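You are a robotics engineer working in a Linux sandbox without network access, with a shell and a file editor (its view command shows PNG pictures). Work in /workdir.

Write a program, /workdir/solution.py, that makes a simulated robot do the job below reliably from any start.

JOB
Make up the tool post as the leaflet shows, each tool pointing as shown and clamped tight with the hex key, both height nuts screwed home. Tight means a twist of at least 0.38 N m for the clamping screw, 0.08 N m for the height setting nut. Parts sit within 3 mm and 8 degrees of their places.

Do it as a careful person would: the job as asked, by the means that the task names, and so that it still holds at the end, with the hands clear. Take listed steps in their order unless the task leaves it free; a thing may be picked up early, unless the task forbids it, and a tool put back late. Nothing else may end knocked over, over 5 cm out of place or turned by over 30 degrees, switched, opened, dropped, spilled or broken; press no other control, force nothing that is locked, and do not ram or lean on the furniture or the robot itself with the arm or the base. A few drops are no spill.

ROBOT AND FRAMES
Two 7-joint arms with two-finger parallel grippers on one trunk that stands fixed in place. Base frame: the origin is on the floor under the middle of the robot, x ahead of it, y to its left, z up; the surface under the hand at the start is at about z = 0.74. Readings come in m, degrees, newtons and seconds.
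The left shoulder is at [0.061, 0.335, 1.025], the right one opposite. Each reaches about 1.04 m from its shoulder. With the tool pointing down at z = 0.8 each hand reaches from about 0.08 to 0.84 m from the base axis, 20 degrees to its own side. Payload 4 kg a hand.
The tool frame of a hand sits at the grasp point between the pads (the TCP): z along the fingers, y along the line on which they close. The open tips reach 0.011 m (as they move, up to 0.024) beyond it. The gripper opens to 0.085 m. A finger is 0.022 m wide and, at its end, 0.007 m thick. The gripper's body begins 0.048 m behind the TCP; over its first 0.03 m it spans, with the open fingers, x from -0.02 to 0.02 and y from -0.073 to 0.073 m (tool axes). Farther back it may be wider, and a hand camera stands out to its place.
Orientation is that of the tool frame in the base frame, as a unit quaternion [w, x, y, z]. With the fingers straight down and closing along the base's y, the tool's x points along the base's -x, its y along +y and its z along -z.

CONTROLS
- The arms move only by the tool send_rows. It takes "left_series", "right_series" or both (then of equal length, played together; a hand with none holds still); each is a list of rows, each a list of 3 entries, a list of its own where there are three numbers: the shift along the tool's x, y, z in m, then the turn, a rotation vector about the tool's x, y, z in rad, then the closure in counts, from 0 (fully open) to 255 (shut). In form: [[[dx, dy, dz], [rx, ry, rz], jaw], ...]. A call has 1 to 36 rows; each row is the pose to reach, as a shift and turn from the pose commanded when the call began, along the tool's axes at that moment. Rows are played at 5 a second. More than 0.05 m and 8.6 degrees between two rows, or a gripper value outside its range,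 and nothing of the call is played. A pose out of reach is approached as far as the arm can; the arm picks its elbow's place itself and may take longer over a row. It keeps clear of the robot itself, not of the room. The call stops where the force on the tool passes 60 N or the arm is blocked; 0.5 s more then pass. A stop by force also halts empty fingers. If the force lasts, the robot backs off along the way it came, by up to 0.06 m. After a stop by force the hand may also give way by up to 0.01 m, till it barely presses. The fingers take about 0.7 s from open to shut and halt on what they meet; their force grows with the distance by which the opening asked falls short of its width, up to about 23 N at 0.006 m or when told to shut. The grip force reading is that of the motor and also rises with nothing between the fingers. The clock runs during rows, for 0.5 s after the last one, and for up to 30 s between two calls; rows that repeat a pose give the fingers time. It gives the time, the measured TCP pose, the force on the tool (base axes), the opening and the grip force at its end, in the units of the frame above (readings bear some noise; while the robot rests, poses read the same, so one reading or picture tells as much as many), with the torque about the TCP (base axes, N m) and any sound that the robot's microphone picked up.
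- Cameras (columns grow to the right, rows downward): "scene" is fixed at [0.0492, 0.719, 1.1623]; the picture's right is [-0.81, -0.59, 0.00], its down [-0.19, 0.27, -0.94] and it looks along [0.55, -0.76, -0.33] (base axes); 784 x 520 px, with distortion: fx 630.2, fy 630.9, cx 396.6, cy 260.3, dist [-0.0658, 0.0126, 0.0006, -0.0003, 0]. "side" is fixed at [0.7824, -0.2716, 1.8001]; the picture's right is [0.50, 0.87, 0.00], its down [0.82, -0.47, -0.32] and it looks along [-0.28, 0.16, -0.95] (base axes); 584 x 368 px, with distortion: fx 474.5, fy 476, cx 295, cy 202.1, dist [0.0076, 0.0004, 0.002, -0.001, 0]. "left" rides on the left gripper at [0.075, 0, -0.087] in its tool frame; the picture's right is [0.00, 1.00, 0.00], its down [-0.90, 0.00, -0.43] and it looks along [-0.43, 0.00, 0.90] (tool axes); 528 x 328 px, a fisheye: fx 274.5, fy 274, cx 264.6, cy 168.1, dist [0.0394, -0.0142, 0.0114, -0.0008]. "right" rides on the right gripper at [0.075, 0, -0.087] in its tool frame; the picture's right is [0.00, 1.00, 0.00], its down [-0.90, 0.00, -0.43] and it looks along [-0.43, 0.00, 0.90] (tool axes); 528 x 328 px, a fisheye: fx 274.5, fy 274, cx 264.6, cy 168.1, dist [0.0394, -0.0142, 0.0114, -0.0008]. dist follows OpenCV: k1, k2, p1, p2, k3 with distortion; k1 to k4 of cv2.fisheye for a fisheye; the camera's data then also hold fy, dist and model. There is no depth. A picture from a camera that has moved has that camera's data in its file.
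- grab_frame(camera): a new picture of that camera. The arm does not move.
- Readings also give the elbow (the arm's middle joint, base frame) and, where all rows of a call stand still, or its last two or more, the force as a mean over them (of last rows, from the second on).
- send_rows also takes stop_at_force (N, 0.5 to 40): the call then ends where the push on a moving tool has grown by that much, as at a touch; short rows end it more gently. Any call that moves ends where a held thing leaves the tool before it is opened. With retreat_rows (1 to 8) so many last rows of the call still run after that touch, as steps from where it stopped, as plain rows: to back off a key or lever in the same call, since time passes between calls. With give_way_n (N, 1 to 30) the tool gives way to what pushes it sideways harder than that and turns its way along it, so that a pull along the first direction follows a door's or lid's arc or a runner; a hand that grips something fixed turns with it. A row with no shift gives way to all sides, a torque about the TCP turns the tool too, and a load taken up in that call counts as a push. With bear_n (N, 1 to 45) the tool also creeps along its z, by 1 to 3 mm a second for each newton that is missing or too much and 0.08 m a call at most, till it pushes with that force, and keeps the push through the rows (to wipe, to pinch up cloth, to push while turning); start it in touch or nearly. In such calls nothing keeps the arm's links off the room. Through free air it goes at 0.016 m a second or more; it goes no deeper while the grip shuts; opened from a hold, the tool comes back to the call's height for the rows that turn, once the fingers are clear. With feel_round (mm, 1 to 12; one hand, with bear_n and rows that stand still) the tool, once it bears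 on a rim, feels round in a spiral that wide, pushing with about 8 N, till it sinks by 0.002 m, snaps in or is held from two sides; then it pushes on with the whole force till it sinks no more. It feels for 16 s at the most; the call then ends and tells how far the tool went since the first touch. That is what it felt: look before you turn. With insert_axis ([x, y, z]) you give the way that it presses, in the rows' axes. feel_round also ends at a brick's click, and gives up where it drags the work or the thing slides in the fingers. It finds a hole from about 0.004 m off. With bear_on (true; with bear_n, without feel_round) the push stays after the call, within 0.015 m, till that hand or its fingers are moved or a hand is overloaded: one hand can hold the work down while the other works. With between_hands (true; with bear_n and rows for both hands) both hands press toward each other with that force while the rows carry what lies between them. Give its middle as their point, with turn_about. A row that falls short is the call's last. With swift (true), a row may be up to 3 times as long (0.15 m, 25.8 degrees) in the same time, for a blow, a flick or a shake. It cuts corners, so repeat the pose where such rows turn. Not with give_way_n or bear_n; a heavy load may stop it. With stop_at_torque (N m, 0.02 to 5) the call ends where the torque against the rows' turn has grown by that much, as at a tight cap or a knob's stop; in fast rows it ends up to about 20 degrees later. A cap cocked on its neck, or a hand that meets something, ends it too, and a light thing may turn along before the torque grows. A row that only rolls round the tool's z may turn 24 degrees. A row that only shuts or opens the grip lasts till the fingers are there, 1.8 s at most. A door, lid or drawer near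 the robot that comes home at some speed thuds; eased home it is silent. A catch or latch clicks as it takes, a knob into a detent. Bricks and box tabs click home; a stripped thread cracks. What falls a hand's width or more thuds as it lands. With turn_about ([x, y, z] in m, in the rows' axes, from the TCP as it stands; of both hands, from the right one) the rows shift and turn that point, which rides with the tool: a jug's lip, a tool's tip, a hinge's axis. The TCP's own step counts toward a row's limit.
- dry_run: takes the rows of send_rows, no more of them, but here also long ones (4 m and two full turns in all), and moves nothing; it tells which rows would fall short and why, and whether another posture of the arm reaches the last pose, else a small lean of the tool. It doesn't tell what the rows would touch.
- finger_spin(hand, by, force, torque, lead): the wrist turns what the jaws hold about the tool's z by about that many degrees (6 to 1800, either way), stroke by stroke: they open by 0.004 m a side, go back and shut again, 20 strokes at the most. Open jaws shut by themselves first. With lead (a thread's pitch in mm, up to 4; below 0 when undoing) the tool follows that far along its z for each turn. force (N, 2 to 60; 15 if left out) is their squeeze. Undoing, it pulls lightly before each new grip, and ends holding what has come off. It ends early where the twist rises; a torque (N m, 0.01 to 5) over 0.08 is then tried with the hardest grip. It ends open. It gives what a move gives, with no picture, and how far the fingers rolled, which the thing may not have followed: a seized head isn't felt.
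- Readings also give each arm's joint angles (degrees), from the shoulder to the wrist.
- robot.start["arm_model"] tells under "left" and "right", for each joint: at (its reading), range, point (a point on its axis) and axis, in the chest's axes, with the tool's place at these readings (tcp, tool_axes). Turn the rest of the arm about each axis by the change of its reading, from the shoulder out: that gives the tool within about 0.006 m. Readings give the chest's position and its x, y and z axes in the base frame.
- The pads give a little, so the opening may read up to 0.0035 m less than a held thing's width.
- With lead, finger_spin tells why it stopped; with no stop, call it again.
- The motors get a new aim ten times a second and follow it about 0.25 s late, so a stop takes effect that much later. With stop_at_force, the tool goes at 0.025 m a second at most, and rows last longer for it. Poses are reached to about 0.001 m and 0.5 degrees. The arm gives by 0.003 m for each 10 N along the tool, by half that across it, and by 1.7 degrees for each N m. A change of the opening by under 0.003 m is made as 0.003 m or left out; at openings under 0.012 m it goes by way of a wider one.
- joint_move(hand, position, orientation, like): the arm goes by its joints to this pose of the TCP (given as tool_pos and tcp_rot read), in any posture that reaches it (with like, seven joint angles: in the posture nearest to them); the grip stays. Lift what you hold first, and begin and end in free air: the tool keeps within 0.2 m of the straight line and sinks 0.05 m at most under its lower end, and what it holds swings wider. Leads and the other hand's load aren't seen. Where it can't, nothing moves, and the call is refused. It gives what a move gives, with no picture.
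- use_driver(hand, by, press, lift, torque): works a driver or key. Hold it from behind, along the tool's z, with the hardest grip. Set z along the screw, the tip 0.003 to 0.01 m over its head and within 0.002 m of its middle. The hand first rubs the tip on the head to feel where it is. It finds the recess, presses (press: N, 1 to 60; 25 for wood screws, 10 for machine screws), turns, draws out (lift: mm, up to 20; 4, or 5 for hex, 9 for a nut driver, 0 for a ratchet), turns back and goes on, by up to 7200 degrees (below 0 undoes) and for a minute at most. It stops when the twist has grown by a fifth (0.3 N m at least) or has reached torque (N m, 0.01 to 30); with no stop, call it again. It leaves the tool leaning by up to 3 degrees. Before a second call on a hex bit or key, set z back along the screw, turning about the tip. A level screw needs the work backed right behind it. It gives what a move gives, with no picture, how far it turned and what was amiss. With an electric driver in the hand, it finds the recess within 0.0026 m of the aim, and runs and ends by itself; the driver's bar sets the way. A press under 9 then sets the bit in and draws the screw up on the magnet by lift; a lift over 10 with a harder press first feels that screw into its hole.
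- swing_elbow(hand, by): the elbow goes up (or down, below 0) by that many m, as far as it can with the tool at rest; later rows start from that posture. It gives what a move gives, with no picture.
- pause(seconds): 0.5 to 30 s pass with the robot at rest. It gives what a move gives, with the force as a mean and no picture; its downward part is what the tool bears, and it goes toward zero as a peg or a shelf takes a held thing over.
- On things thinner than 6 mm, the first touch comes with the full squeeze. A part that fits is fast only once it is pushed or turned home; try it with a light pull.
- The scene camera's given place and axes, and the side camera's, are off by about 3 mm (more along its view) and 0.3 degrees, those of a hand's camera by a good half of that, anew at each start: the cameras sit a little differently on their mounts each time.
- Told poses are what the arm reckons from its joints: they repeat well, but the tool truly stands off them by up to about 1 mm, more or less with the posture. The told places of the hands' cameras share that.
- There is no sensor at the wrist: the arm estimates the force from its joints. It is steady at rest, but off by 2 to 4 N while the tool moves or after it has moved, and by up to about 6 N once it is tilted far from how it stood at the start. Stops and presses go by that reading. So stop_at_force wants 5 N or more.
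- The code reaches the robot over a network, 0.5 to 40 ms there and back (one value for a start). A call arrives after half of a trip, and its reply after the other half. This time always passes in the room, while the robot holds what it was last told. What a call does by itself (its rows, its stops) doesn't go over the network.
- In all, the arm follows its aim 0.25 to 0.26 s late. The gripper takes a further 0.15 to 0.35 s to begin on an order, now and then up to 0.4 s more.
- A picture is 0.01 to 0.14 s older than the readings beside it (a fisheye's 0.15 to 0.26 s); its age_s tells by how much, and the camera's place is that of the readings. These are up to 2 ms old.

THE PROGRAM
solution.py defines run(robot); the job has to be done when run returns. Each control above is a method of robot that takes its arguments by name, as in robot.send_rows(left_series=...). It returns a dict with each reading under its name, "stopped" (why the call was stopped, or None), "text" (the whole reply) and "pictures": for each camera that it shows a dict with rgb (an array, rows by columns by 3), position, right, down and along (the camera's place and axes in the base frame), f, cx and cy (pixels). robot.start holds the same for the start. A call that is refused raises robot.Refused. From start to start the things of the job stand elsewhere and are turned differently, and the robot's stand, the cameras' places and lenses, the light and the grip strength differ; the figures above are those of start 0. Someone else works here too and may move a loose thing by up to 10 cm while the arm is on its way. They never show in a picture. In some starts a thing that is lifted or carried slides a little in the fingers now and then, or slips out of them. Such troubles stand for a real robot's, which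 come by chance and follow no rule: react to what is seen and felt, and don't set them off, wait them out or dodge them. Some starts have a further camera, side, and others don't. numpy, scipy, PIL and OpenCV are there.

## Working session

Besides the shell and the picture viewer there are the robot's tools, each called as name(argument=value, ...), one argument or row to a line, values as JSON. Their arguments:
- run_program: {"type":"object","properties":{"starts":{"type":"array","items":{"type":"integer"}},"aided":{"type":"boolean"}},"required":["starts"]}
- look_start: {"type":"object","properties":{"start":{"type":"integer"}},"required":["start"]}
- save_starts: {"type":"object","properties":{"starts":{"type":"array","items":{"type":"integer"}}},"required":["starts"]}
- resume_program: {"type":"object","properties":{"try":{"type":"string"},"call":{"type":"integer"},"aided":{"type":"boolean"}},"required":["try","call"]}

Start 0 reads:
t: 0.0
left_tool_pos: [0.4341, 0.1516, 1.0965]
left_tcp_rot: [0.0, -0.001, 1.0, 0.0]
left_force: [0.0, 0.0, 0.0]
left_moment: [0.0, 0.0, 0.0]
left_width: 0.0853
left_grasp_force: 0.0
left_joint angles: [8.5, 15.5, -23.0, 80.4, 6.0, 85.4, 148.7]
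left_elbow: [0.1701, 0.3201, 1.4309]
right_tool_pos: [0.4061, -0.2155, 1.1038]
right_tcp_rot: [0.0, 0.0, 1.0, 0.0]
right_force: [0.0, 0.0, 0.0]
right_moment: [0.0, 0.0, 0.0]
right_width: 0.0853
right_grasp_force: 0.0
right_joint angles: [-35.6, 19.7, -74.5, 86.8, 19.0, 87.8, 141.3]
right_elbow: [0.1651, -0.4169, 1.4231]
chest position: [-0.0, 0.0001, 1.025]
chest axes: [[1.0, 0.0004, 0.0], [-0.0004, 1.0, 0.0], [0.0, 0.0, 1.0]]
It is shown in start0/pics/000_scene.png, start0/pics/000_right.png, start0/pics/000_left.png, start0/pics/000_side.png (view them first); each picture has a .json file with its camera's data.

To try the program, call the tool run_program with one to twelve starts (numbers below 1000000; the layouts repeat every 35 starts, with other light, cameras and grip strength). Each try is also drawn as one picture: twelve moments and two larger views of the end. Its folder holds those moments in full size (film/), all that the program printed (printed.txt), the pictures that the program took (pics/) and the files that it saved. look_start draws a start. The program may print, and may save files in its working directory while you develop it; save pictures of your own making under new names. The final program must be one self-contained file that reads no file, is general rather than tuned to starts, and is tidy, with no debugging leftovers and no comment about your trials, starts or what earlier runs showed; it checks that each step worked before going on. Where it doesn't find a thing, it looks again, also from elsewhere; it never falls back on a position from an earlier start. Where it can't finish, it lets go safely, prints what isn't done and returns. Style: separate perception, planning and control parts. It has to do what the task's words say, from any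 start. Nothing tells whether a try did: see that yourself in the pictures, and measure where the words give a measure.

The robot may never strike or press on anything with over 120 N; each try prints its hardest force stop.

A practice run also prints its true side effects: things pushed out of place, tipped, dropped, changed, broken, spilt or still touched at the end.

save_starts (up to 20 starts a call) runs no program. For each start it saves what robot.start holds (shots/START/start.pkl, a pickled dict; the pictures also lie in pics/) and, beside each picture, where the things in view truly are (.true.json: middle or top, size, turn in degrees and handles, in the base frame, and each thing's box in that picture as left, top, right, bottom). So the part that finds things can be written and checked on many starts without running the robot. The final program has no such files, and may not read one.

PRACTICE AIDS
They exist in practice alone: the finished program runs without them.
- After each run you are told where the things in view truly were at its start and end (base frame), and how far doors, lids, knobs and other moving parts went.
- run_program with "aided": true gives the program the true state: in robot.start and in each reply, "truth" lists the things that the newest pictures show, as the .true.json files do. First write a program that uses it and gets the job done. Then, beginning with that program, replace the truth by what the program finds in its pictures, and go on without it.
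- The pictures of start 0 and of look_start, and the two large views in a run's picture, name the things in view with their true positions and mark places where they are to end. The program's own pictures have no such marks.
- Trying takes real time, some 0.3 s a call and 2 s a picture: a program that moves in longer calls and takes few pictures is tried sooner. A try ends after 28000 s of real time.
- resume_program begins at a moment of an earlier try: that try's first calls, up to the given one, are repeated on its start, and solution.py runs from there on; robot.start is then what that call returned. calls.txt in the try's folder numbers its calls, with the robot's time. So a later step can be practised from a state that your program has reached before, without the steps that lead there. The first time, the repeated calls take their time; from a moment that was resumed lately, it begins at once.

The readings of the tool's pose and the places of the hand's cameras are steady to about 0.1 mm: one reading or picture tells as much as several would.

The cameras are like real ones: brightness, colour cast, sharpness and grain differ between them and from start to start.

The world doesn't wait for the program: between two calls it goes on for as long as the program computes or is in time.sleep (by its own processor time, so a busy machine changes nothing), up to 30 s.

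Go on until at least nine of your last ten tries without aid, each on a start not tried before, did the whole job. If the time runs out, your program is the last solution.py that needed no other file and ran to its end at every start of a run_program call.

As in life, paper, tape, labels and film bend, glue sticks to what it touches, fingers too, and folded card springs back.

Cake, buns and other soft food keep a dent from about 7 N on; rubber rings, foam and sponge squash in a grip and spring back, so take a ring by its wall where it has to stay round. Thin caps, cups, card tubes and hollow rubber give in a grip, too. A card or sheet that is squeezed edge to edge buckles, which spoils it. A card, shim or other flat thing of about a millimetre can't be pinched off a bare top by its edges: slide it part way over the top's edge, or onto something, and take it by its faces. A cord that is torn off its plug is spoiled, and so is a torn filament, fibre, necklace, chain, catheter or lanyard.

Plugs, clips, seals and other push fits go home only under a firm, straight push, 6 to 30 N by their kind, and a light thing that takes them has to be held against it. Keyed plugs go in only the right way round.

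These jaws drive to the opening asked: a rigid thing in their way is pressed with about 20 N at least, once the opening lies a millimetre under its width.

```bash
cd /workdir; ls -laR . | head -50; cat start0/pics/*.json
```

```text
.:
total 16
drwxr-xr-x  4 agent agent 4096 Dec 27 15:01 .
drwxr-xr-x 22 root  root  4096 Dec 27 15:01 ..
drwxr-xr-x  2 agent agent 4096 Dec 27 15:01 pics
drwxr-xr-x  3 agent agent 4096 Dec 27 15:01 start0

./pics:
total 8
drwxr-xr-x 2 agent agent 4096 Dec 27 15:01 .
drwxr-xr-x 4 agent agent 4096 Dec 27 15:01 ..

./start0:
total 12
drwxr-xr-x 3 agent agent 4096 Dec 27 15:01 .
drwxr-xr-x 4 agent agent 4096 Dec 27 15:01 ..
drwxr-xr-x 2 agent agent 4096 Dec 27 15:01 pics

./start0/pics:
total 1520
drwxr-xr-x 2 agent agent   4096 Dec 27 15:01 .
drwxr-xr-x 3 agent agent   4096 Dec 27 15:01 ..
-rw-r--r-- 1 agent agent    271 Jan  1  1970 000_left.json
-rw-r--r-- 1 agent agent 286984 Jan  1  1970 000_left.png
-rw-r--r-- 1 agent agent    273 Jan  1  1970 000_right.json
-rw-r--r-- 1 agent agent 268211 Jan  1  1970 000_right.png
-rw-r--r-- 1 agent agent    277 Jan  1  1970 000_scene.json
-rw-r--r-- 1 agent agent 601643 Jan  1  1970 000_scene.png
-rw-r--r-- 1 agent agent    272 Jan  1  1970 000_side.json
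-rw-r--r-- 1 agent agent 365887 Jan  1  1970 000_side.png
{"position": [0.3592, 0.1519, 1.184], "right": [-0.0014, 1.0, -0.0018], "down": [0.9031, 0.002, 0.4295], "along": [0.4295, -0.001, -0.9031], "f": 274.5, "cx": 264.6, "cy": 168.1, "fy": 274.0, "dist": [0.0394, -0.0142, 0.0114, -0.0008], "model": "fisheye", "age_s": 0.221}{"position": [0.3315, -0.2155, 1.191], "right": [-0.0016, 1.0, -0.0014], "down": [0.9027, 0.002, 0.4305], "along": [0.4305, -0.0006, -0.9027], "f": 274.5, "cx": 264.6, "cy": 168.1, "fy": 274.0, "dist": [0.0394, -0.0142, 0.0114, -0.0008], "model": "fisheye", "age_s": 0.211}{"position": [0.0492, 0.719, 1.1623], "right": [-0.8094, -0.5873, 0.0], "down": [-0.1924, 0.2652, -0.9448], "along": [0.5548, -0.7647, -0.3277], "f": 630.2, "cx": 396.6, "cy": 260.3, "fy": 630.9, "dist": [-0.0658, 0.0126, 0.0006, -0.0003, 0], "model": "radial", "age_s": 0.043}{"position": [0.7824, -0.2716, 1.8001], "right": [0.498, 0.8672, 0.0], "down": [0.8218, -0.4719, -0.3192], "along": [-0.2768, 0.159, -0.9477], "f": 474.5, "cx": 295.0, "cy": 202.1, "fy": 476.0, "dist": [0.0076, 0.0004, 0.002, -0.001, 0], "model": "radial", "age_s": 0.027}
```

View /workdir/start0/pics/000_scene.png

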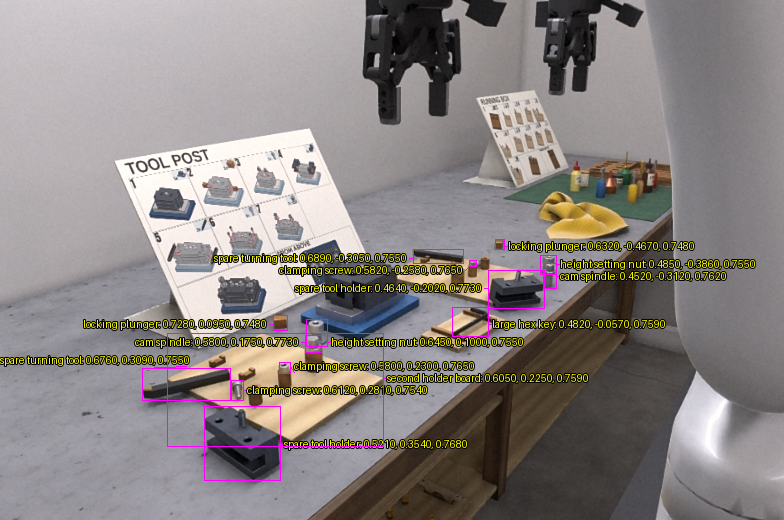

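View /workdir/start0/pics/000_right.png

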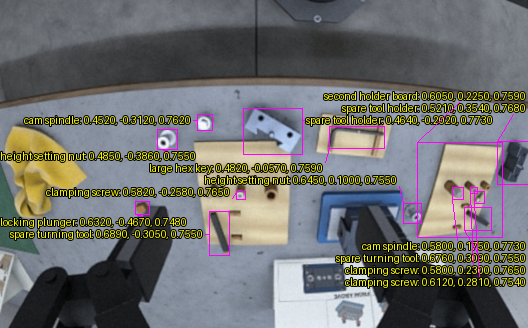

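View /workdir/start0/pics/000_left.png

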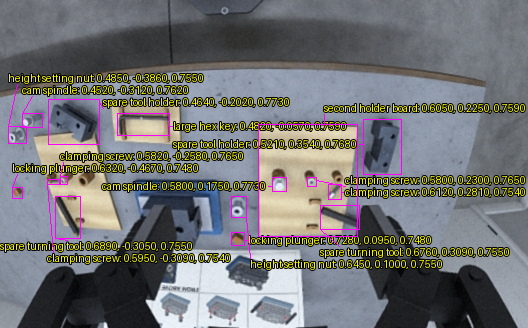

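View /workdir/start0/pics/000_side.png

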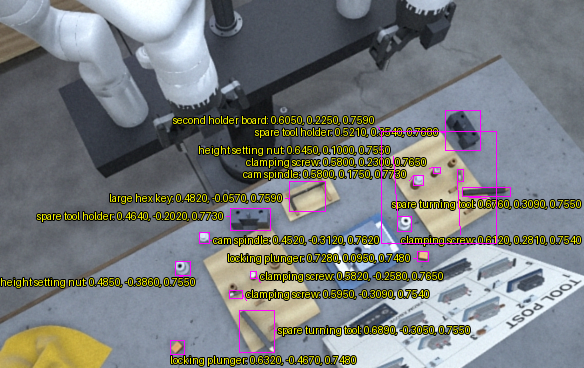

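save_starts(
  starts=[0,1,2,3,4,5,6,7,8,9,10,11,12,13,14,15,16,17,18,19],
)

```text
shots/0: start.pkl, pics/000_scene.true.json, pics/000_right.true.json, pics/000_left.true.json, pics/000_side.true.json
shots/1: start.pkl, pics/000_scene.true.json, pics/000_right.true.json, pics/000_left.true.json, pics/000_side.true.json
shots/2: start.pkl, pics/000_scene.true.json, pics/000_right.true.json, pics/000_left.true.json, pics/000_side.true.json
shots/3: start.pkl, pics/000_scene.true.json, pics/000_right.true.json, pics/000_left.true.json, pics/000_side.true.json
shots/4: start.pkl, pics/000_scene.true.json, pics/000_right.true.json, pics/000_left.true.json, pics/000_side.true.json
shots/5: start.pkl, pics/000_scene.true.json, pics/000_right.true.json, pics/000_left.true.json, pics/000_side.true.json
shots/6: start.pkl, pics/000_scene.true.json, pics/000_right.true.json, pics/000_left.true.json, pics/000_side.true.json
shots/7: start.pkl, pics/000_scene.true.json, pics/000_right.true.json, pics/000_left.true.json, pics/000_side.true.json
shots/8: start.pkl, pics/000_scene.true.json, pics/000_right.true.json, pics/000_left.true.json, pics/000_side.true.json
shots/9: start.pkl, pics/000_scene.true.json, pics/000_right.true.json, pics/000_left.true.json, pics/000_side.true.json
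shots/10: start.pkl, pics/000_scene.true.json, pics/000_right.true.json, pics/000_left.true.json, pics/000_side.true.json
shots/11: start.pkl, pics/000_scene.true.json, pics/000_right.true.json, pics/000_left.true.json, pics/000_side.true.json
shots/12: start.pkl, pics/000_scene.true.json, pics/000_right.true.json, pics/000_left.true.json, pics/000_side.true.json
shots/13: start.pkl, pics/000_scene.true.json, pics/000_right.true.json, pics/000_left.true.json, pics/000_side.true.json
shots/14: start.pkl, pics/000_scene.true.json, pics/000_right.true.json, pics/000_left.true.json, pics/000_side.true.json
shots/15: start.pkl, pics/000_scene.true.json, pics/000_right.true.json, pics/000_left.true.json, pics/000_side.true.json
shots/16: start.pkl, pics/000_scene.true.json, pics/000_right.true.json, pics/000_left.true.json, pics/000_side.true.json
shots/17: start.pkl, pics/000_scene.true.json, pics/000_right.true.json, pics/000_left.true.json, pics/000_side.true.json
shots/18: start.pkl, pics/000_scene.true.json, pics/000_right.true.json, pics/000_left.true.json, pics/000_side.true.json
shots/19: start.pkl, pics/000_scene.true.json, pics/000_right.true.json, pics/000_left.true.json, pics/000_side.true.json
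```

```bash
cd /workdir; ls; ls -R shots/0; nproc; free -g; python3 -c "import cv2,scipy,numpy,sys;print(cv2.__version__,scipy.__version__,numpy.__version__,sys.version)"; pip list 2>/dev/null
```

```text
pics
shots
start0
shots/0:
pics
start.pkl

shots/0/pics:
000_left.json
000_left.png
000_left.true.json
000_right.json
000_right.png
000_right.true.json
000_scene.json
000_scene.png
000_scene.true.json
000_side.json
000_side.png
000_side.true.json
2
               total        used        free      shared  buff/cache   available
Mem:               3           0           3           0           0           3
Swap:              0           0           0
4.12.0 1.16.1 2.3.5 3.13.15 (main, Aug  5 2026, 12:25:43) [GCC 15.3.0]
```

```bash
cd /workdir; cat shots/0/pics/000_scene.true.json; echo; echo; cat shots/0/pics/000_side.true.json; echo; python3 -c "
import pickle
d=pickle.load(open('shots/0/start.pkl','rb'))
for k,v in d.items():
    if k=='pictures':
        for c,p in v.items(): print(c,{a:(b if a!='rgb' else b.shape) for a,b in p.items()})
    else: print(k,v)
"; which gcc g++ cc; python3 -c "import numba"; python3 -c "import matplotlib"; python3 -c "import torch"; python3 -c "import sklearn"; ls $(python3 -c "import numpy,os;print(os.path.dirname(os.path.dirname(numpy.__file__)))")
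```

```text
{"time_s": 0.0, "things": [{"name": "locking plunger", "centre": [0.632, -0.467, 0.748], "size": [0.02, 0.016, 0.016], "yaw": -72.0, "tilt": 0, "foot_top_z": [0.74, 0.756], "box": [495, 239, 504, 249]}, {"name": "cam spindle", "centre": [0.452, -0.312, 0.762], "size": [0.022, 0.022, 0.044], "yaw": 132.0, "tilt": 0, "foot_top_z": [0.74, 0.784], "box": [543, 263, 556, 288]}, {"name": "spare tool holder", "centre": [0.464, -0.202, 0.773], "size": [0.035, 0.084, 0.056], "yaw": 150.0, "tilt": 9, "foot_top_z": [0.74, 0.806], "box": [488, 270, 544, 308]}, {"name": "spare turning tool", "centre": [0.689, -0.305, 0.755], "size": [0.012, 0.108, 0.013], "yaw": 101.0, "tilt": 0, "foot_top_z": [0.749, 0.762], "box": [413, 249, 463, 263]}, {"name": "locking plunger", "centre": [0.728, 0.095, 0.748], "size": [0.02, 0.016, 0.016], "yaw": -130.0, "tilt": 0, "foot_top_z": [0.74, 0.756], "box": [273, 315, 287, 330]}, {"name": "cam spindle", "centre": [0.58, 0.175, 0.773], "size": [0.022, 0.022, 0.044], "yaw": -90.0, "tilt": 0, "foot_top_z": [0.751, 0.795], "box": [305, 335, 321, 352]}, {"name": "spare tool holder", "centre": [0.521, 0.354, 0.768], "size": [0.035, 0.084, 0.056], "yaw": 85.0, "tilt": 0, "foot_top_z": [0.74, 0.796], "box": [204, 406, 280, 480]}, {"name": "spare turning tool", "centre": [0.676, 0.309, 0.755], "size": [0.012, 0.108, 0.013], "yaw": 155.0, "tilt": 0, "foot_top_z": [0.749, 0.762], "box": [142, 368, 230, 400]}, {"name": "clamping screw", "centre": [0.582, -0.258, 0.765], "size": [0.013, 0.013, 0.028], "yaw": -89.0, "tilt": 0, "foot_top_z": [0.751, 0.779], "box": [469, 260, 476, 266]}, {"name": "clamping screw", "centre": [0.595, -0.309, 0.754], "size": [0.013, 0.013, 0.028], "yaw": 133.0, "tilt": 80, "foot_top_z": [0.744, 0.764]}, {"name": "height setting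 nut", "centre": [0.485, -0.386, 0.755], "size": [0.028, 0.028, 0.031], "yaw": 1.0, "tilt": 0, "foot_top_z": [0.74, 0.771], "box": [540, 255, 556, 274]}, {"name": "clamping screw", "centre": [0.58, 0.23, 0.765], "size": [0.013, 0.013, 0.028], "yaw": -90.0, "tilt": 0, "foot_top_z": [0.751, 0.779], "box": [279, 362, 290, 373]}, {"name": "clamping screw", "centre": [0.612, 0.281, 0.754], "size": [0.013, 0.013, 0.028], "yaw": -158.0, "tilt": 81, "foot_top_z": [0.744, 0.764], "box": [231, 380, 243, 400]}, {"name": "height setting nut", "centre": [0.645, 0.1, 0.755], "size": [0.028, 0.028, 0.031], "yaw": 53.0, "tilt": 0, "foot_top_z": [0.74, 0.771], "box": [306, 319, 327, 346]}, {"name": "large hex key", "centre": [0.482, -0.057, 0.759], "size": [0.095, 0.036, 0.006], "yaw": -95.0, "tilt": 0, "foot_top_z": [0.756, 0.762], "handles": [[0.468, -0.047, 0.759]], "box": [452, 307, 488, 336]}, {"name": "second holder board", "centre": [0.605, 0.225, 0.759], "size": [0.17, 0.23, 0.039], "yaw": -90.0, "tilt": 0, "foot_top_z": [0.74, 0.779], "box": [167, 333, 383, 446]}]}

{"time_s": 0.0, "things": [{"name": "locking plunger", "centre": [0.632, -0.467, 0.748], "size": [0.02, 0.016, 0.016], "yaw": -72.0, "tilt": 0, "foot_top_z": [0.74, 0.756], "box": [170, 340, 184, 354]}, {"name": "cam spindle", "centre": [0.452, -0.312, 0.762], "size": [0.022, 0.022, 0.044], "yaw": 132.0, "tilt": 0, "foot_top_z": [0.74, 0.784], "box": [199, 232, 209, 243]}, {"name": "spare tool holder", "centre": [0.464, -0.202, 0.773], "size": [0.035, 0.084, 0.056], "yaw": 150.0, "tilt": 9, "foot_top_z": [0.74, 0.806], "box": [230, 208, 270, 230]}, {"name": "spare turning tool", "centre": [0.689, -0.305, 0.755], "size": [0.012, 0.108, 0.013], "yaw": 101.0, "tilt": 0, "foot_top_z": [0.749, 0.762], "box": [239, 310, 274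, 352]}, {"name": "locking plunger", "centre": [0.728, 0.095, 0.748], "size": [0.02, 0.016, 0.016], "yaw": -130.0, "tilt": 0, "foot_top_z": [0.74, 0.756], "box": [417, 251, 428, 261]}, {"name": "cam spindle", "centre": [0.58, 0.175, 0.773], "size": [0.022, 0.022, 0.044], "yaw": -90.0, "tilt": 0, "foot_top_z": [0.751, 0.795], "box": [413, 175, 423, 185]}, {"name": "spare tool holder", "centre": [0.521, 0.354, 0.768], "size": [0.035, 0.084, 0.056], "yaw": 85.0, "tilt": 0, "foot_top_z": [0.74, 0.796], "box": [445, 110, 480, 150]}, {"name": "spare turning tool", "centre": [0.676, 0.309, 0.755], "size": [0.012, 0.108, 0.013], "yaw": 155.0, "tilt": 0, "foot_top_z": [0.749, 0.762], "box": [462, 187, 510, 196]}, {"name": "clamping screw", "centre": [0.582, -0.258, 0.765], "size": [0.013, 0.013, 0.028], "yaw": -89.0, "tilt": 0, "foot_top_z": [0.751, 0.779], "box": [250, 271, 256, 278]}, {"name": "clamping screw", "centre": [0.595, -0.309, 0.754], "size": [0.013, 0.013, 0.028], "yaw": 133.0, "tilt": 80, "foot_top_z": [0.744, 0.764], "box": [229, 290, 242, 298]}, {"name": "height setting nut", "centre": [0.485, -0.386, 0.755], "size": [0.028, 0.028, 0.031], "yaw": 1.0, "tilt": 0, "foot_top_z": [0.74, 0.771], "box": [175, 261, 190, 275]}, {"name": "clamping screw", "centre": [0.58, 0.23, 0.765], "size": [0.013, 0.013, 0.028], "yaw": -90.0, "tilt": 0, "foot_top_z": [0.751, 0.779], "box": [433, 167, 440, 173]}, {"name": "clamping screw", "centre": [0.612, 0.281, 0.754], "size": [0.013, 0.013, 0.028], "yaw": -158.0, "tilt": 81, "foot_top_z": [0.744, 0.764], "box": [457, 169, 463, 181]}, {"name": "height setting nut", "centre": [0.645, 0.1, 0.755], "size": [0.028, 0.028, 0.031], "yaw": 53.0, "tilt": 0, "foot_top_z": [0.74, 0.771], "box": [397, 216, 411, 231]}, {"name": "large hex key",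 "centre": [0.482, -0.057, 0.759], "size": [0.095, 0.036, 0.006], "yaw": -95.0, "tilt": 0, "foot_top_z": [0.756, 0.762], "handles": [[0.468, -0.047, 0.759]], "box": [289, 181, 325, 211]}, {"name": "second holder board", "centre": [0.605, 0.225, 0.759], "size": [0.17, 0.23, 0.039], "yaw": -90.0, "tilt": 0, "foot_top_z": [0.74, 0.779], "box": [381, 131, 496, 243]}]}
stopped None
text t: 0.0
left_tool_pos: [0.4341, 0.1516, 1.0965]
left_tcp_rot: [0.0, -0.001, 1.0, 0.0]
left_force: [0.0, 0.0, 0.0]
left_moment: [0.0, 0.0, 0.0]
left_width: 0.0853
left_grasp_force: 0.0
left_joint angles: [8.5, 15.5, -23.0, 80.4, 6.0, 85.4, 148.7]
left_elbow: [0.1701, 0.3201, 1.4309]
right_tool_pos: [0.4061, -0.2155, 1.1038]
right_tcp_rot: [0.0, 0.0, 1.0, 0.0]
right_force: [0.0, 0.0, 0.0]
right_moment: [0.0, 0.0, 0.0]
right_width: 0.0853
right_grasp_force: 0.0
right_joint angles: [-35.6, 19.7, -74.5, 86.8, 19.0, 87.8, 141.3]
right_elbow: [0.1651, -0.4169, 1.4231]
chest position: [-0.0, 0.0001, 1.025]
chest axes: [[1.0, 0.0004, 0.0], [-0.0004, 1.0, 0.0], [0.0, 0.0, 1.0]]
t 0.0
left_tool_pos [0.4341, 0.1516, 1.0965]
left_tcp_rot [0.0, -0.001, 1.0, 0.0]
left_force [0.0, 0.0, 0.0]
left_moment [0.0, 0.0, 0.0]
left_width 0.0853
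left_grasp_force 0.0
left_joint angles [8.5, 15.5, -23.0, 80.4, 6.0, 85.4, 148.7]
left_elbow [0.1701, 0.3201, 1.4309]
right_tool_pos [0.4061, -0.2155, 1.1038]
right_tcp_rot [0.0, 0.0, 1.0, 0.0]
right_force [0.0, 0.0, 0.0]
right_moment [0.0, 0.0, 0.0]
right_width 0.0853
right_grasp_force 0.0
right_joint angles [-35.6, 19.7, -74.5, 86.8, 19.0, 87.8, 141.3]
right_elbow [0.1651, -0.4169, 1.4231]
chest position [-0.0, 0.0001, 1.025]
chest axes [[1.0, 0.0004, 0.0], [-0.0004, 1.0, 0.0], [0.0, 0.0, 1.0]]
scene {'position': array([0.0492, 0.719 , 1.1623]), 'right': array([-0.8094, -0.5873,  0.    ]), 'down': array([-0.1924,  0.2652, -0.9448]), 'along': array([ 0.5548, -0.7647, -0.3277]), 'f': 630.2, 'cx': 396.6, 'cy': 260.3, 'fy': 630.9, 'dist': array([-0.0658,  0.0126,  0.0006, -0.0003,  0.    ]), 'model': 'radial', 'age_s': 0.043, 'rgb': (520, 784, 3)}
right {'position': array([ 0.3315, -0.2155,  1.191 ]), 'right': array([-0.0016,  1.    , -0.0014]), 'down': array([0.9027, 0.002 , 0.4305]), 'along': array([ 4.305e-01, -6.000e-04, -9.027e-01]), 'f': 274.5, 'cx': 264.6, 'cy': 168.1, 'fy': 274.0, 'dist': array([ 0.0394, -0.0142,  0.0114, -0.0008]), 'model': 'fisheye', 'age_s': 0.211, 'rgb': (328, 528, 3)}
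left {'position': array([0.3592, 0.1519, 1.184 ]), 'right': array([-0.0014,  1.    , -0.0018]), 'down': array([0.9031, 0.002 , 0.4295]), 'along': array([ 0.4295, -0.001 , -0.9031]), 'f': 274.5, 'cx': 264.6, 'cy': 168.1, 'fy': 274.0, 'dist': array([ 0.0394, -0.0142,  0.0114, -0.0008]), 'model': 'fisheye', 'age_s': 0.221, 'rgb': (328, 528, 3)}
side {'position': array([ 0.7824, -0.2716,  1.8001]), 'right': array([0.498 , 0.8672, 0.    ]), 'down': array([ 0.8218, -0.4719, -0.3192]), 'along': array([-0.2768,  0.159 , -0.9477]), 'f': 474.5, 'cx': 295.0, 'cy': 202.1, 'fy': 476.0, 'dist': array([ 0.0076,  0.0004,  0.002 , -0.001 ,  0.    ]), 'model': 'radial', 'age_s': 0.027, 'rgb': (368, 584, 3)}
arm_model {'left': {'at': [8.48, 15.5, -23.03, 80.36, 6.02, 85.37, 148.72], 'range': [[-175.0, 175.0], [-126.0, 126.0], [-175.0, 175.0], [2.0, 145.0], [-175.0, 175.0], [-117.0, 117.0], [-175.0, 175.0]], 'point': [[0.06, 0.33, -0.1284], [0.0608, 0.3353, 0.0], [0.1174, 0.3333, 0.2027], [0.1697, 0.3196, 0.4061], [0.3441, 0.2064, 0.3899], [0.4343, 0.1515, 0.3813], [0.4341, 0.1513, 0.2138]], 'axis': [[0.0, 0.0, -1.0], [0.1474, 0.9891, 0.0], [0.2644, -0.0394, 0.9636], [0.5086, 0.8546, -0.1046], [0.8521, -0.517, -0.0812], [0.5187, 0.8549, -0.0001], [-0.0004, 0.0002, -1.0]], 'slides': [False, False, False, False, False, False, False], 'tcp': [0.434, 0.1514, 0.0718], 'tool_axes': [[-1.0, -0.0005, 0.0004], [-0.0005, 1.0, 0.0002], [-0.0004, 0.0002, -1.0]]}, 'right': {'at': [-35.6, 19.7, -74.53, 86.77, 18.98, 87.84, 141.28], 'range': [[-175.0, 175.0], [-126.0, 126.0], [-175.0, 175.0], [2.0, 145.0], [-175.0, 175.0], [-117.0, 117.0], [-175.0, 175.0]], 'point': [[0.06, -0.33, -0.1284], [0.0569, -0.3344, 0.0], [0.1108, -0.3808, 0.1981], [0.1648, -0.4174, 0.3982], [0.3235, -0.2823, 0.3926], [0.406, -0.2159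, 0.3887], [0.406, -0.2157, 0.2212]], 'axis': [[0.0, 0.0, 1.0], [0.5821, 0.8131, 0.0], [-0.2741, 0.1963, -0.9415], [-0.5825, 0.7451, 0.3249], [-0.7795, -0.6254, 0.0368], [-0.6258, 0.78, -0.0001], [-0.0007, -0.0005, 1.0]], 'slides': [False, False, False, False, False, False, False], 'tcp': [0.4061, -0.2156, 0.0792], 'tool_axes': [[-1.0, -0.0004, -0.0007], [-0.0004, 1.0, 0.0005], [0.0007, 0.0005, -1.0]]}}
OpenGL
PIL
__pycache__
absl
absl_py-2.2.2.dist-info
etils
etils-1.12.0.dist-info
fsspec
fsspec-2024.12.0.dist-info
glfw
glfw-2.10.0.dist-info
importlib_resources
importlib_resources-6.4.4.dist-info
mujoco
mujoco-3.10.0.dist-info
mujoco.libs
numpy
numpy-2.3.5.dist-info
numpy.libs
pillow-12.3.0.dist-info
pillow.libs
pyopengl-3.1.10.dist-info
scipy
scipy-1.16.1.dist-info
scipy.libs
typing_extensions-4.15.0.dist-info
typing_extensions.py
zipp
zipp-3.21.0.dist-infowhich: no gcc in (/usr/local/sbin:/usr/local/bin:/usr/sbin:/usr/bin:/sbin:/bin)
which: no g++ in (/usr/local/sbin:/usr/local/bin:/usr/sbin:/usr/bin:/sbin:/bin)
which: no cc in (/usr/local/sbin:/usr/local/bin:/usr/sbin:/usr/bin:/sbin:/bin)
Traceback (most recent call last):
  File "<string>", line 1, in <module>
    import numba
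ModuleNotFoundError: No module named 'numba'
Traceback (most recent call last):
  File "<string>", line 1, in <module>
    import matplotlib
ModuleNotFoundError: No module named 'matplotlib'
Traceback (most recent call last):
  File "<string>", line 1, in <module>
    import torch
ModuleNotFoundError: No module named 'torch'
Traceback (most recent call last):
  File "<string>", line 1, in <module>
    import sklearn
ModuleNotFoundError: No module named 'sklearn'
```

View /workdir/shots/0/pics/000_scene.png

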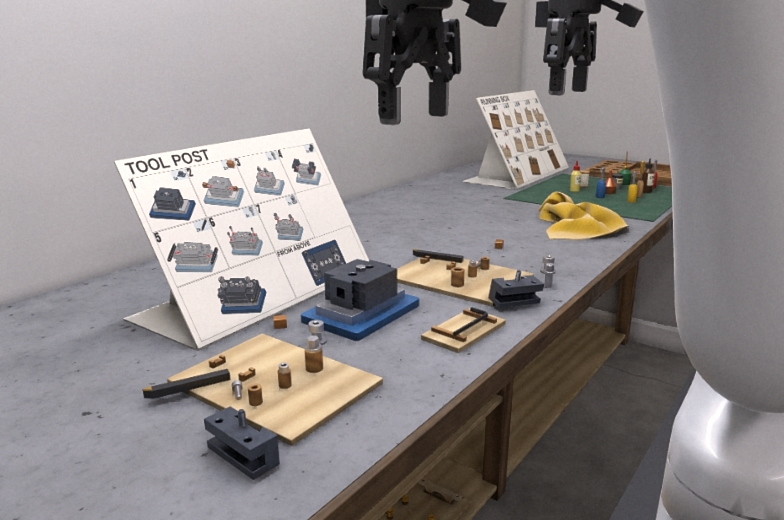

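save_starts(
  starts=[20,21,22,23,24,25,26,27,28,29,30,31,32,33,34],
)

```text
shots/20: start.pkl, pics/000_scene.true.json, pics/000_right.true.json, pics/000_left.true.json, pics/000_side.true.json
shots/21: start.pkl, pics/000_scene.true.json, pics/000_right.true.json, pics/000_left.true.json, pics/000_side.true.json
shots/22: start.pkl, pics/000_scene.true.json, pics/000_right.true.json, pics/000_left.true.json, pics/000_side.true.json
shots/23: start.pkl, pics/000_scene.true.json, pics/000_right.true.json, pics/000_left.true.json, pics/000_side.true.json
shots/24: start.pkl, pics/000_scene.true.json, pics/000_right.true.json, pics/000_left.true.json, pics/000_side.true.json
shots/25: start.pkl, pics/000_scene.true.json, pics/000_right.true.json, pics/000_left.true.json, pics/000_side.true.json
shots/26: start.pkl, pics/000_scene.true.json, pics/000_right.true.json, pics/000_left.true.json, pics/000_side.true.json
shots/27: start.pkl, pics/000_scene.true.json, pics/000_right.true.json, pics/000_left.true.json, pics/000_side.true.json
shots/28: start.pkl, pics/000_scene.true.json, pics/000_right.true.json, pics/000_left.true.json, pics/000_side.true.json
shots/29: start.pkl, pics/000_scene.true.json, pics/000_right.true.json, pics/000_left.true.json, pics/000_side.true.json
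shots/30: start.pkl, pics/000_scene.true.json, pics/000_right.true.json, pics/000_left.true.json, pics/000_side.true.json
shots/31: start.pkl, pics/000_scene.true.json, pics/000_right.true.json, pics/000_left.true.json, pics/000_side.true.json
shots/32: start.pkl, pics/000_scene.true.json, pics/000_right.true.json, pics/000_left.true.json, pics/000_side.true.json
shots/33: start.pkl, pics/000_scene.true.json, pics/000_right.true.json, pics/000_left.true.json, pics/000_side.true.json
shots/34: start.pkl, pics/000_scene.true.json, pics/000_right.true.json, pics/000_left.true.json, pics/000_side.true.json
```

```bash
cd /workdir; mkdir -p v; cat > mont.py <<'E'
import sys,cv2,numpy as np
def mont(files,cols,out,scale=1.0,labels=None):
    ims=[cv2.imread(f) if isinstance(f,str) else f for f in files]
    ims=[cv2.resize(i,None,fx=scale,fy=scale,interpolation=cv2.INTER_AREA if scale<1 else cv2.INTER_CUBIC) for i in ims]
    h=max(i.shape[0] for i in ims);w=max(i.shape[1] for i in ims)
    rows=(len(ims)+cols-1)//cols
    M=np.zeros((rows*h,cols*w,3),np.uint8)
    for k,i in enumerate(ims):
        r,c=divmod(k,cols);M[r*h:r*h+i.shape[0],c*w:c*w+i.shape[1]]=i
        if labels: cv2.putText(M,str(labels[k]),(c*w+3,r*h+14),0,0.5,(0,255,255),1)
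    cv2.imwrite(out,M)
if __name__=='__main__':
    mont(sys.argv[4:],int(sys.argv[2]),sys.argv[1],float(sys.argv[3]),[f.split('/')[-1] for f in sys.argv[4:]])
E
python3 -c "
from mont import *
mont([f'shots/{i}/pics/000_scene.png' for i in range(1,10)],3,'v/a.png',0.8,list(range(1,10)))
"
```

```text
(no output)
```

View /workdir/v/a.png

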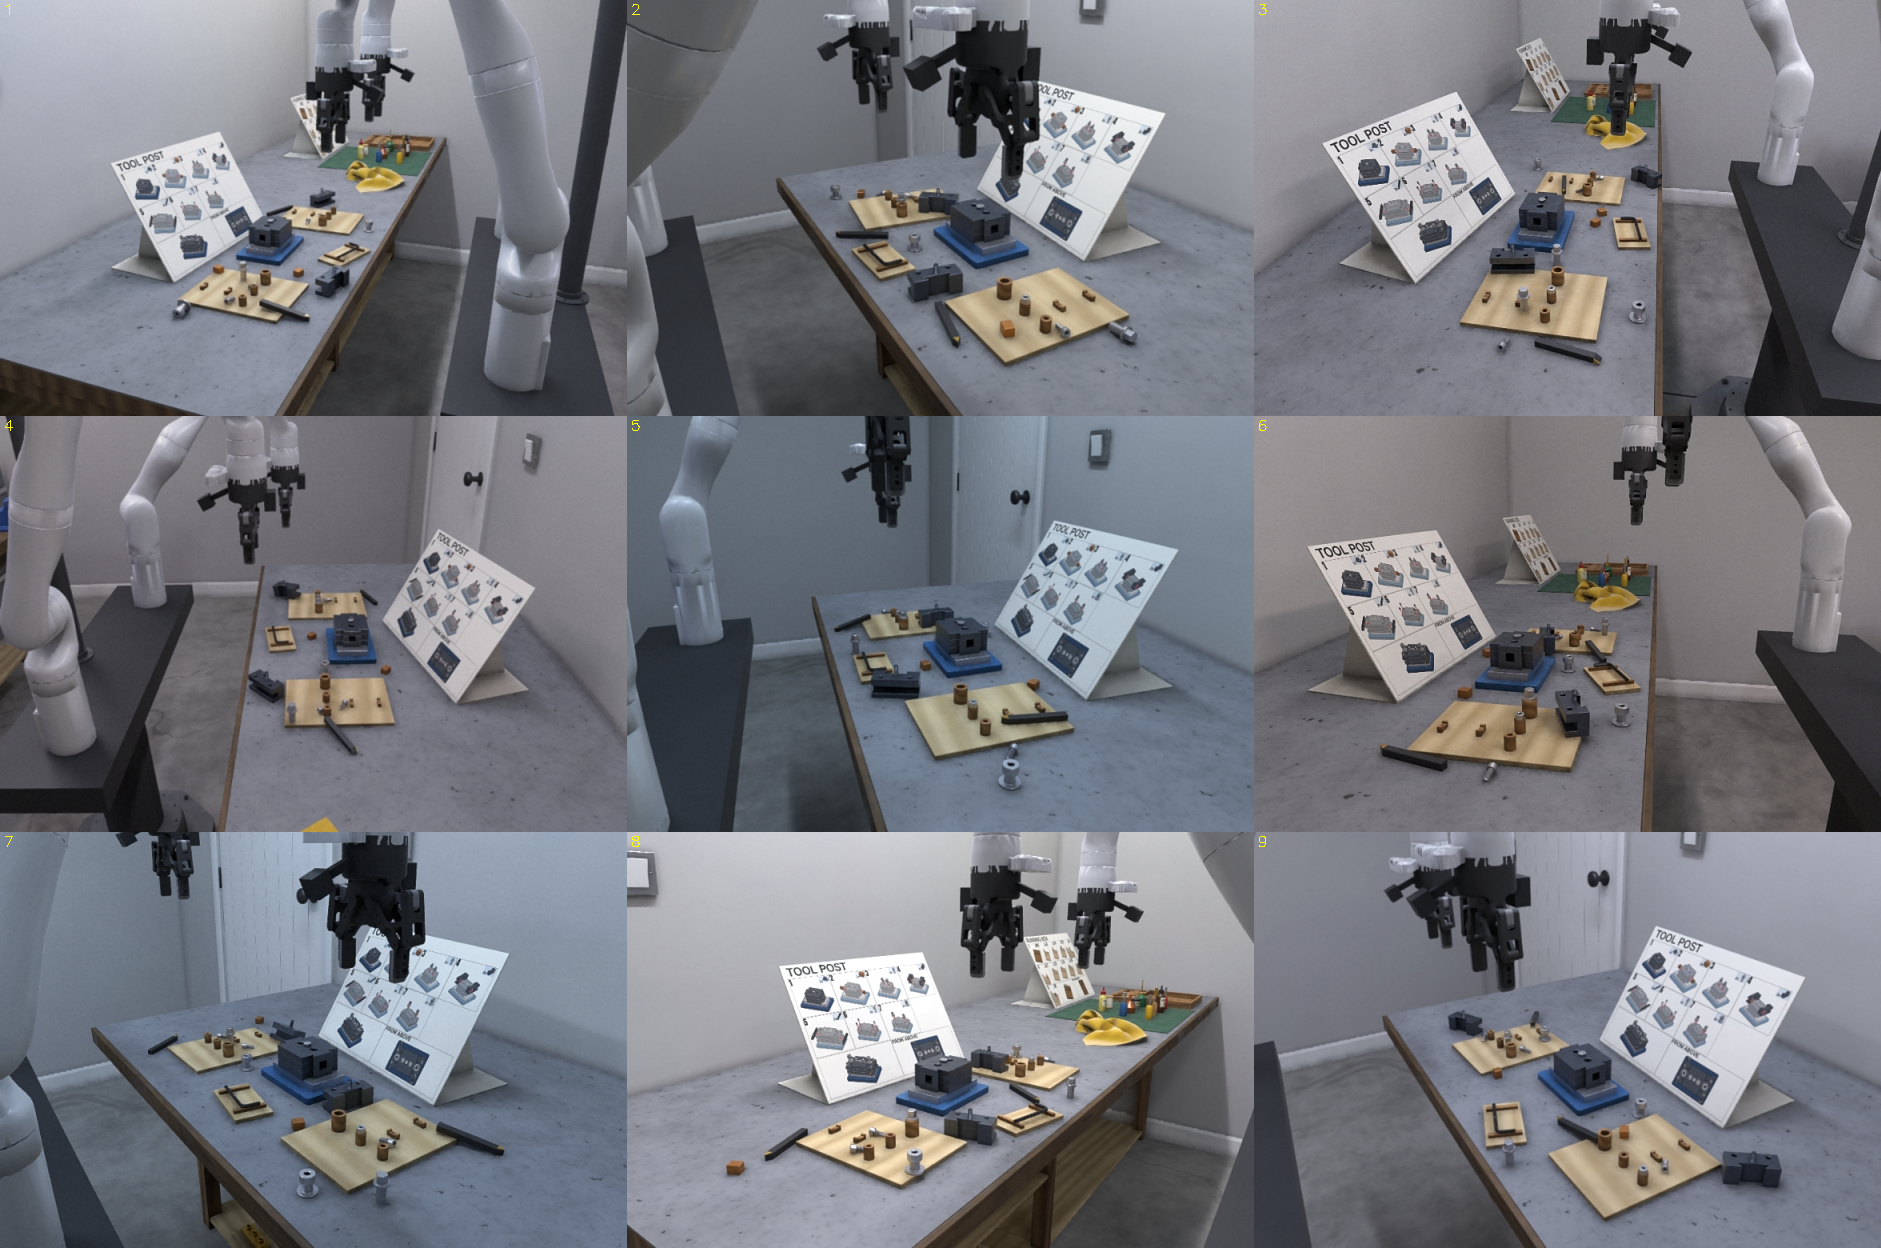

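```bash
cd /workdir; python3 - <<'E'
import json,glob,collections
for i in range(35):
    T={}
    for c in ['scene','side','left','right']:
        try: d=json.load(open(f'shots/{i}/pics/000_{c}.true.json'))
        except: continue
        for t in d['things']: T[(t['name'],tuple(t['centre']))]=t
    s=f'{i}: '
    for k in sorted(T):
        t=T[k]; n=''.join(w[0] for w in t['name'].split())
        s+=f"{n}({t['centre'][0]*1000:.0f},{t['centre'][1]*1000:.0f},{t['centre'][2]*1000:.0f},y{t['yaw']:.0f},t{t['tilt']}) "
    if i<12: print(s)
    if i==0: N=collections.defaultdict(list)
    for k,t in T.items(): N[k[0]].append((t['tilt'],round(t['centre'][2]*1000)))
for k,v in N.items(): print(k,len(v),sorted(collections.Counter(v).items()))
E
```

```text
0: cs(452,-312,762,y132,t0) cs(580,175,773,y-90,t0) cs(580,230,765,y-90,t0) cs(582,-258,765,y-89,t0) cs(595,-309,754,y133,t80) cs(612,281,754,y-158,t81) hsn(485,-386,755,y1,t0) hsn(645,100,755,y53,t0) lhk(482,-57,759,y-95,t0) lp(632,-467,748,y-72,t0) lp(728,95,748,y-130,t0) shb(605,225,759,y-90,t0) sth(464,-202,773,y150,t9) sth(521,354,768,y85,t0) stt(676,309,755,y155,t0) stt(689,-305,755,y101,t0) 
1: cs(635,176,771,y159,t0) cs(704,-150,762,y166,t0) cs(599,203,754,y-29,t81) cs(612,-287,754,y-121,t81) cs(615,277,754,y-40,t81) cs(626,-216,754,y159,t81) hsn(449,-239,755,y147,t0) hsn(692,344,752,y-170,t98) hkr(462,-41,748,y-111,t0) lhk(462,-41,759,y-111,t0) lp(533,98,748,y-109,t0) lp(708,161,757,y-17,t0) sth(438,134,768,y-16,t0) sth(649,-422,768,y157,t0) stt(492,280,755,y-91,t9) stt(749,-304,746,y-23,t0) 
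2: cs(578,232,773,y5,t1) cs(676,-327,750,y-90,t82) cs(580,-220,765,y-90,t0) cs(583,369,745,y66,t81) cs(599,-284,754,y21,t81) cs(634,299,754,y13,t81) hsn(484,413,755,y-77,t0) hsn(534,73,755,y-27,t0) lhk(459,53,759,y-87,t0) lp(528,-249,757,y73,t0) lp(540,389,748,y61,t0) shb(602,261,759,y-97,t0) sth(496,-87,768,y83,t0) sth(653,199,777,y50,t0) stt(462,170,746,y-121,t0) stt(467,-183,746,y-13,t0) 
3: cs(597,202,762,y-5,t0) cs(622,359,771,y-169,t0) cs(563,-208,754,y-24,t81) cs(580,330,765,y-90,t0) cs(600,-125,754,y-28,t81) cs(632,439,745,y-101,t80) fhb(606,-162,759,y-91,t0) hsn(428,338,755,y-60,t0) hsn(757,-283,755,y79,t0) lp(532,-22,748,y33,t0) lp(540,33,748,y-126,t0) shb(605,325,759,y-90,t0) sth(431,-235,768,y-130,t0) sth(675,247,777,y101,t0) stt(531,438,746,y75,t90) stt(650,-148,755,y-170,t0) 
4: cs(506,-288,771,y-154,t0) cs(580,225,773,y-90,t0) cs(574,-257,754,y-37,t81) cs(580,280,765,y-90,t0) cs(611,297,754,y83,t81) cs(616,-243,754,y-179,t81) hsn(583,-90,755,y-130,t0) hsn(696,153,755,y129,t0) lhk(470,73,759,y-82,t0) lp(556,80,748,y-142,t0) lp(731,-96,748,y47,t0) shb(605,275,759,y-90,t0) sth(446,-170,768,y-137,t0) sth(482,345,776,y49,t12) stt(603,-337,751,y90,t87) stt(738,333,746,y-159,t0) 
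5: cs(397,131,762,y125,t0) cs(530,225,773,y-90,t0) cs(523,386,745,y6,t80) cs(530,-220,765,y-90,t0) cs(530,280,765,y-90,t0) cs(547,-323,745,y-18,t81) hsn(518,-378,755,y37,t0) hsn(711,140,755,y62,t0) lp(518,2,748,y98,t0) lp(683,-145,748,y31,t0) shb(555,275,759,y-90,t0) sth(436,-86,768,y-112,t0) sth(615,231,777,y90,t0) stt(415,301,752,y-64,t7) stt(618,-263,755,y-102,t0) tpb(605,30,781,y-90,t0) 
6: cs(564,-309,771,y31,t0) cs(630,175,773,y-90,t0) cs(593,-367,745,y-172,t80) cs(630,230,765,y-90,t0) cs(640,339,745,y86,t80) cs(672,-244,754,y-1,t81) fhb(649,-256,759,y-89,t0) hsn(487,156,755,y45,t0) hsn(611,-62,755,y-175,t0) lhk(521,-21,759,y-64,t0) lp(767,105,748,y170,t0) lp(805,-119,748,y136,t0) sth(560,191,777,y22,t0) sth(682,-178,777,y13,t0) stt(569,-165,754,y91,t86) stt(756,323,746,y78,t0) 
7: cs(468,-485,762,y122,t0) cs(564,130,771,y-159,t0) cs(530,-370,765,y-90,t0) cs(562,-396,754,y41,t81) cs(570,182,754,y30,t81) cs(586,88,754,y25,t81) fhb(555,-365,759,y-90,t0) hsn(401,-411,755,y162,t0) hsn(538,6,755,y94,t0) lp(487,-261,748,y160,t90) lp(711,255,748,y38,t0) shb(555,125,759,y-90,t0) sth(602,-251,768,y83,t0) sth(690,81,772,y-177,t21) stt(444,237,746,y124,t0) stt(673,-466,753,y21,t8) 
8: cs(490,-123,762,y-35,t0) cs(630,225,773,y-90,t0) cs(630,-220,765,y-90,t0) cs(631,-326,745,y-165,t80) cs(658,324,754,y170,t81) cs(674,263,754,y-106,t81) fhb(655,-215,759,y-90,t0) hsn(549,318,764,y-18,t0) hsn(710,-296,764,y139,t0) lhk(507,42,759,y-105,t0) lp(705,-237,757,y6,t0) lp(770,472,748,y-151,t0) sth(554,160,768,y-74,t0) sth(715,-170,777,y-90,t0) stt(570,-74,746,y-120,t0) stt(779,372,746,y-164,t0) 
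9: cs(479,-262,762,y-8,t0) cs(645,109,771,y15,t0) cs(612,180,754,y-65,t81) cs(630,-420,765,y-90,t0) cs(671,71,754,y-120,t81) cs(683,-410,754,y-11,t81) hsn(739,106,764,y135,t0) hsn(750,-257,755,y-41,t0) lhk(513,-160,759,y-110,t0) lp(574,11,750,y-60,t90) lp(677,-306,757,y55,t0) shb(656,120,759,y-87,t0) sth(600,273,768,y26,t0) sth(787,-492,768,y52,t0) stt(615,-250,752,y-167,t6) stt(770,222,754,y-33,t9) 
10: cs(527,-182,762,y-44,t0) cs(639,242,773,y75,t1) cs(630,-270,765,y-90,t0) cs(630,-220,765,y-90,t0) cs(630,280,765,y-90,t0) cs(630,330,765,y-90,t0) hsn(482,-94,755,y94,t0) hsn(526,363,755,y25,t0) hkr(530,23,748,y-64,t0) lhk(530,23,759,y-64,t0) lp(687,152,748,y-160,t0) lp(887,347,748,y-8,t0) sth(687,-404,768,y109,t0) sth(775,436,768,y167,t0) stt(488,170,746,y-20,t0) stt(606,-96,746,y71,t0) 
11: cs(562,-48,762,y-156,t0) cs(580,256,771,y-17,t0) cs(582,438,745,y-124,t80) cs(593,-194,754,y111,t81) cs(606,-283,754,y7,t81) cs(621,260,754,y-138,t80) fhb(605,-215,759,y-90,t0) hsn(433,263,755,y-177,t0) hsn(543,-97,755,y-107,t0) lhk(464,31,759,y-100,t0) lp(448,337,748,y-116,t0) lp(539,56,748,y-2,t0) sth(446,-108,768,y-24,t0) sth(450,172,768,y60,t0) stt(570,152,746,y90,t0) stt(669,-311,753,y-49,t12) 
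locking plunger 70 [((0, 748), 54), ((0, 757), 12), ((38, 752), 1), ((90, 748), 1), ((90, 750), 2)]
cam spindle 70 [((0, 762), 25), ((0, 771), 20), ((0, 773), 19), ((1, 773), 3), ((8, 772), 1), ((82, 750), 2)]
spare tool holder 70 [((0, 768), 35), ((0, 777), 17), ((7, 773), 2), ((7, 774), 1), ((8, 773), 1), ((8, 774), 1), ((9, 773), 1), ((9, 774), 2), ((10, 774), 1), ((10, 775), 1), ((11, 775), 1), ((11, 776), 1), ((12, 776), 2), ((18, 772), 1), ((19, 772), 1), ((21, 772), 1), ((90, 757), 1)]
spare turning tool 70 [((0, 746), 26), ((0, 755), 15), ((0, 762), 1), ((6, 751), 1), ((6, 752), 1), ((7, 752), 1), ((7, 753), 1), ((8, 753), 1), ((8, 754), 1), ((9, 751), 1), ((9, 754), 1), ((9, 755), 3), ((10, 752), 1), ((10, 754), 1), ((12, 752), 1), ((12, 753), 1), ((12, 755), 1), ((13, 754), 1), ((13, 755), 1), ((17, 752), 1), ((86, 754), 1), ((87, 751), 1), ((90, 746), 4), ((95, 753), 1), ((179, 746), 2)]
clamping screw 140 [((0, 765), 44), ((53, 751), 1), ((74, 754), 1), ((80, 745), 15), ((80, 754), 11), ((81, 745), 12), ((81, 754), 54), ((109, 750), 1), ((110, 751), 1)]
height setting nut 70 [((0, 755), 49), ((0, 764), 15), ((21, 759), 1), ((98, 752), 5)]
large hex key 30 [((0, 759), 30)]
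second holder board 15 [((0, 759), 15)]
hex key rest 8 [((0, 748), 8)]
first holder board 15 [((0, 759), 15)]
tool post block 2 [((0, 781), 2)]
```

```bash
cd /workdir; mkdir -p src; cat > src/base0.py <<'E'
import math, pickle
import numpy as np
import cv2
from scipy.spatial.transform import Rotation as Rot

def q2R(q):
    return Rot.from_quat([q[1], q[2], q[3], q[0]]).as_matrix()
def R2q(R):
    x, y, z, w = Rot.from_matrix(R).as_quat()
    return [float(w), float(x), float(y), float(z)]
def rot(axis, deg):
    a = np.asarray(axis, float)
    return Rot.from_rotvec(a / np.linalg.norm(a) * math.radians(deg)).as_matrix()
X, Y, Z = np.eye(3)
DOWN = np.diag([-1.0, 1.0, -1.0])
def down(yaw=0, pitch=0):
    return rot(Z, yaw) @ rot(Y, -pitch) @ DOWN

class Arm:
    def __init__(s, robot, side):
        s.r, s.side = robot, side
        s.take(robot.start)
        s.p, s.R = s.mp.copy(), s.mR.copy()
        s.jaw = 0
    def take(s, o):
        s.o = o
        s.mp = np.array(o[s.side + '_tool_pos']); s.mR = q2R(o[s.side + '_tcp_rot'])
        s.F = np.array(o[s.side + '_force']); s.M = np.array(o[s.side + '_moment']); s.w = o[s.side + '_width']
        s.q = np.array(o[s.side + '_joint angles'])
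    def sync(s):
        s.p, s.R = s.mp.copy(), s.mR.copy()
    def rows(s, poses):
        return [[[float(v) for v in s.R.T @ (p - s.p)], [float(v) for v in Rot.from_matrix(s.R.T @ R).as_rotvec()], int(j)] for p, R, j in poses]
    def play(s, poses, **kw):
        o = s.r.send_rows(**{s.side + '_series': s.rows(poses)}, **kw)
        s.take(o)
        s.jaw = poses[-1][2]
        if o['stopped'] or 'bear_n' in kw: s.sync()
        else: s.p, s.R = np.array(poses[-1][0], float), poses[-1][1]
        return o
    def line(s, p0, R0, p, R, step=0.04, astep=8, jaw=None):
        rv = Rot.from_matrix(R0.T @ R).as_rotvec()
        n = max(1, math.ceil(np.linalg.norm(p - p0) / step), math.ceil(math.degrees(np.linalg.norm(rv)) / astep))
        return [(p0 + (p - p0) * k / n, R0 @ Rot.from_rotvec(rv * k / n).as_matrix(), s.jaw if jaw is None else jaw) for k in range(1, n + 1)]
    def go(s, p=None, R=None, step=0.04, astep=8, jaw=None, hold=0, **kw):
        p = s.p if p is None else np.array(p, float); R = s.R if R is None else R
        P = s.line(s.p, s.R, p, R, step, astep, jaw)
        P += [P[-1]] * hold
        for i in range(0, len(P), 36):
            o = s.play(P[i:i + 36], **kw)
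            if o['stopped']: print('STOP', o['stopped']); break
        return o
    def grip(s, jaw, n=1):
        return s.play([(s.p, s.R, jaw)] * n)
    def cam_pose(s, target, along, dist, up):
        "tool pose so that the camera looks along `along` at target; `up` is the picture's up"
        a = np.array(along, float); a /= np.linalg.norm(a)
        d = -np.array(up, float); d -= a * (d @ a); d /= np.linalg.norm(d)
        Rc = np.c_[np.cross(d, a), d, a]
        Rt = np.array([[0, 1, 0], [-0.903, 0, -0.43], [-0.43, 0, 0.903]]).T
        u, _, vt = np.linalg.svd(Rc @ Rt.T); R = u @ vt
        return np.array(target) - a * dist - R @ np.array([0.075, 0, -0.087]), R
    def snap(s, name=None):
        o = s.r.grab_frame(camera=s.side)
        pic = o['pictures'][s.side]
        if name: pickle.dump({'pic': pic, 'p': s.mp, 'R': s.mR, 'w': s.w, 'truth': o.get('truth')}, open(name + '.pkl', 'wb'))
        return pic
E
cat > exp.py <<'E'
def run(robot):
    L, R = Arm(robot, 'left'), Arm(robot, 'right')
    print(robot.start.get('truth'))
    o = R.go([0.35,-0.35,1.1]); print(o['text']); print(o.keys(), o['pictures'].keys())
    for i,(p,pitch) in enumerate([([0.68,0.0,0.98],20),([0.76,0.1,0.95],25),([0.76,0.0,0.95],25),([0.76,-0.1,0.95],25)]):
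        o = L.go(p, down(0,pitch), hold=1); print(L.mp, L.q)
        L.snap('l%d'%i)
E
cat src/base0.py exp.py > solution.py
```

```text
(no output)
```

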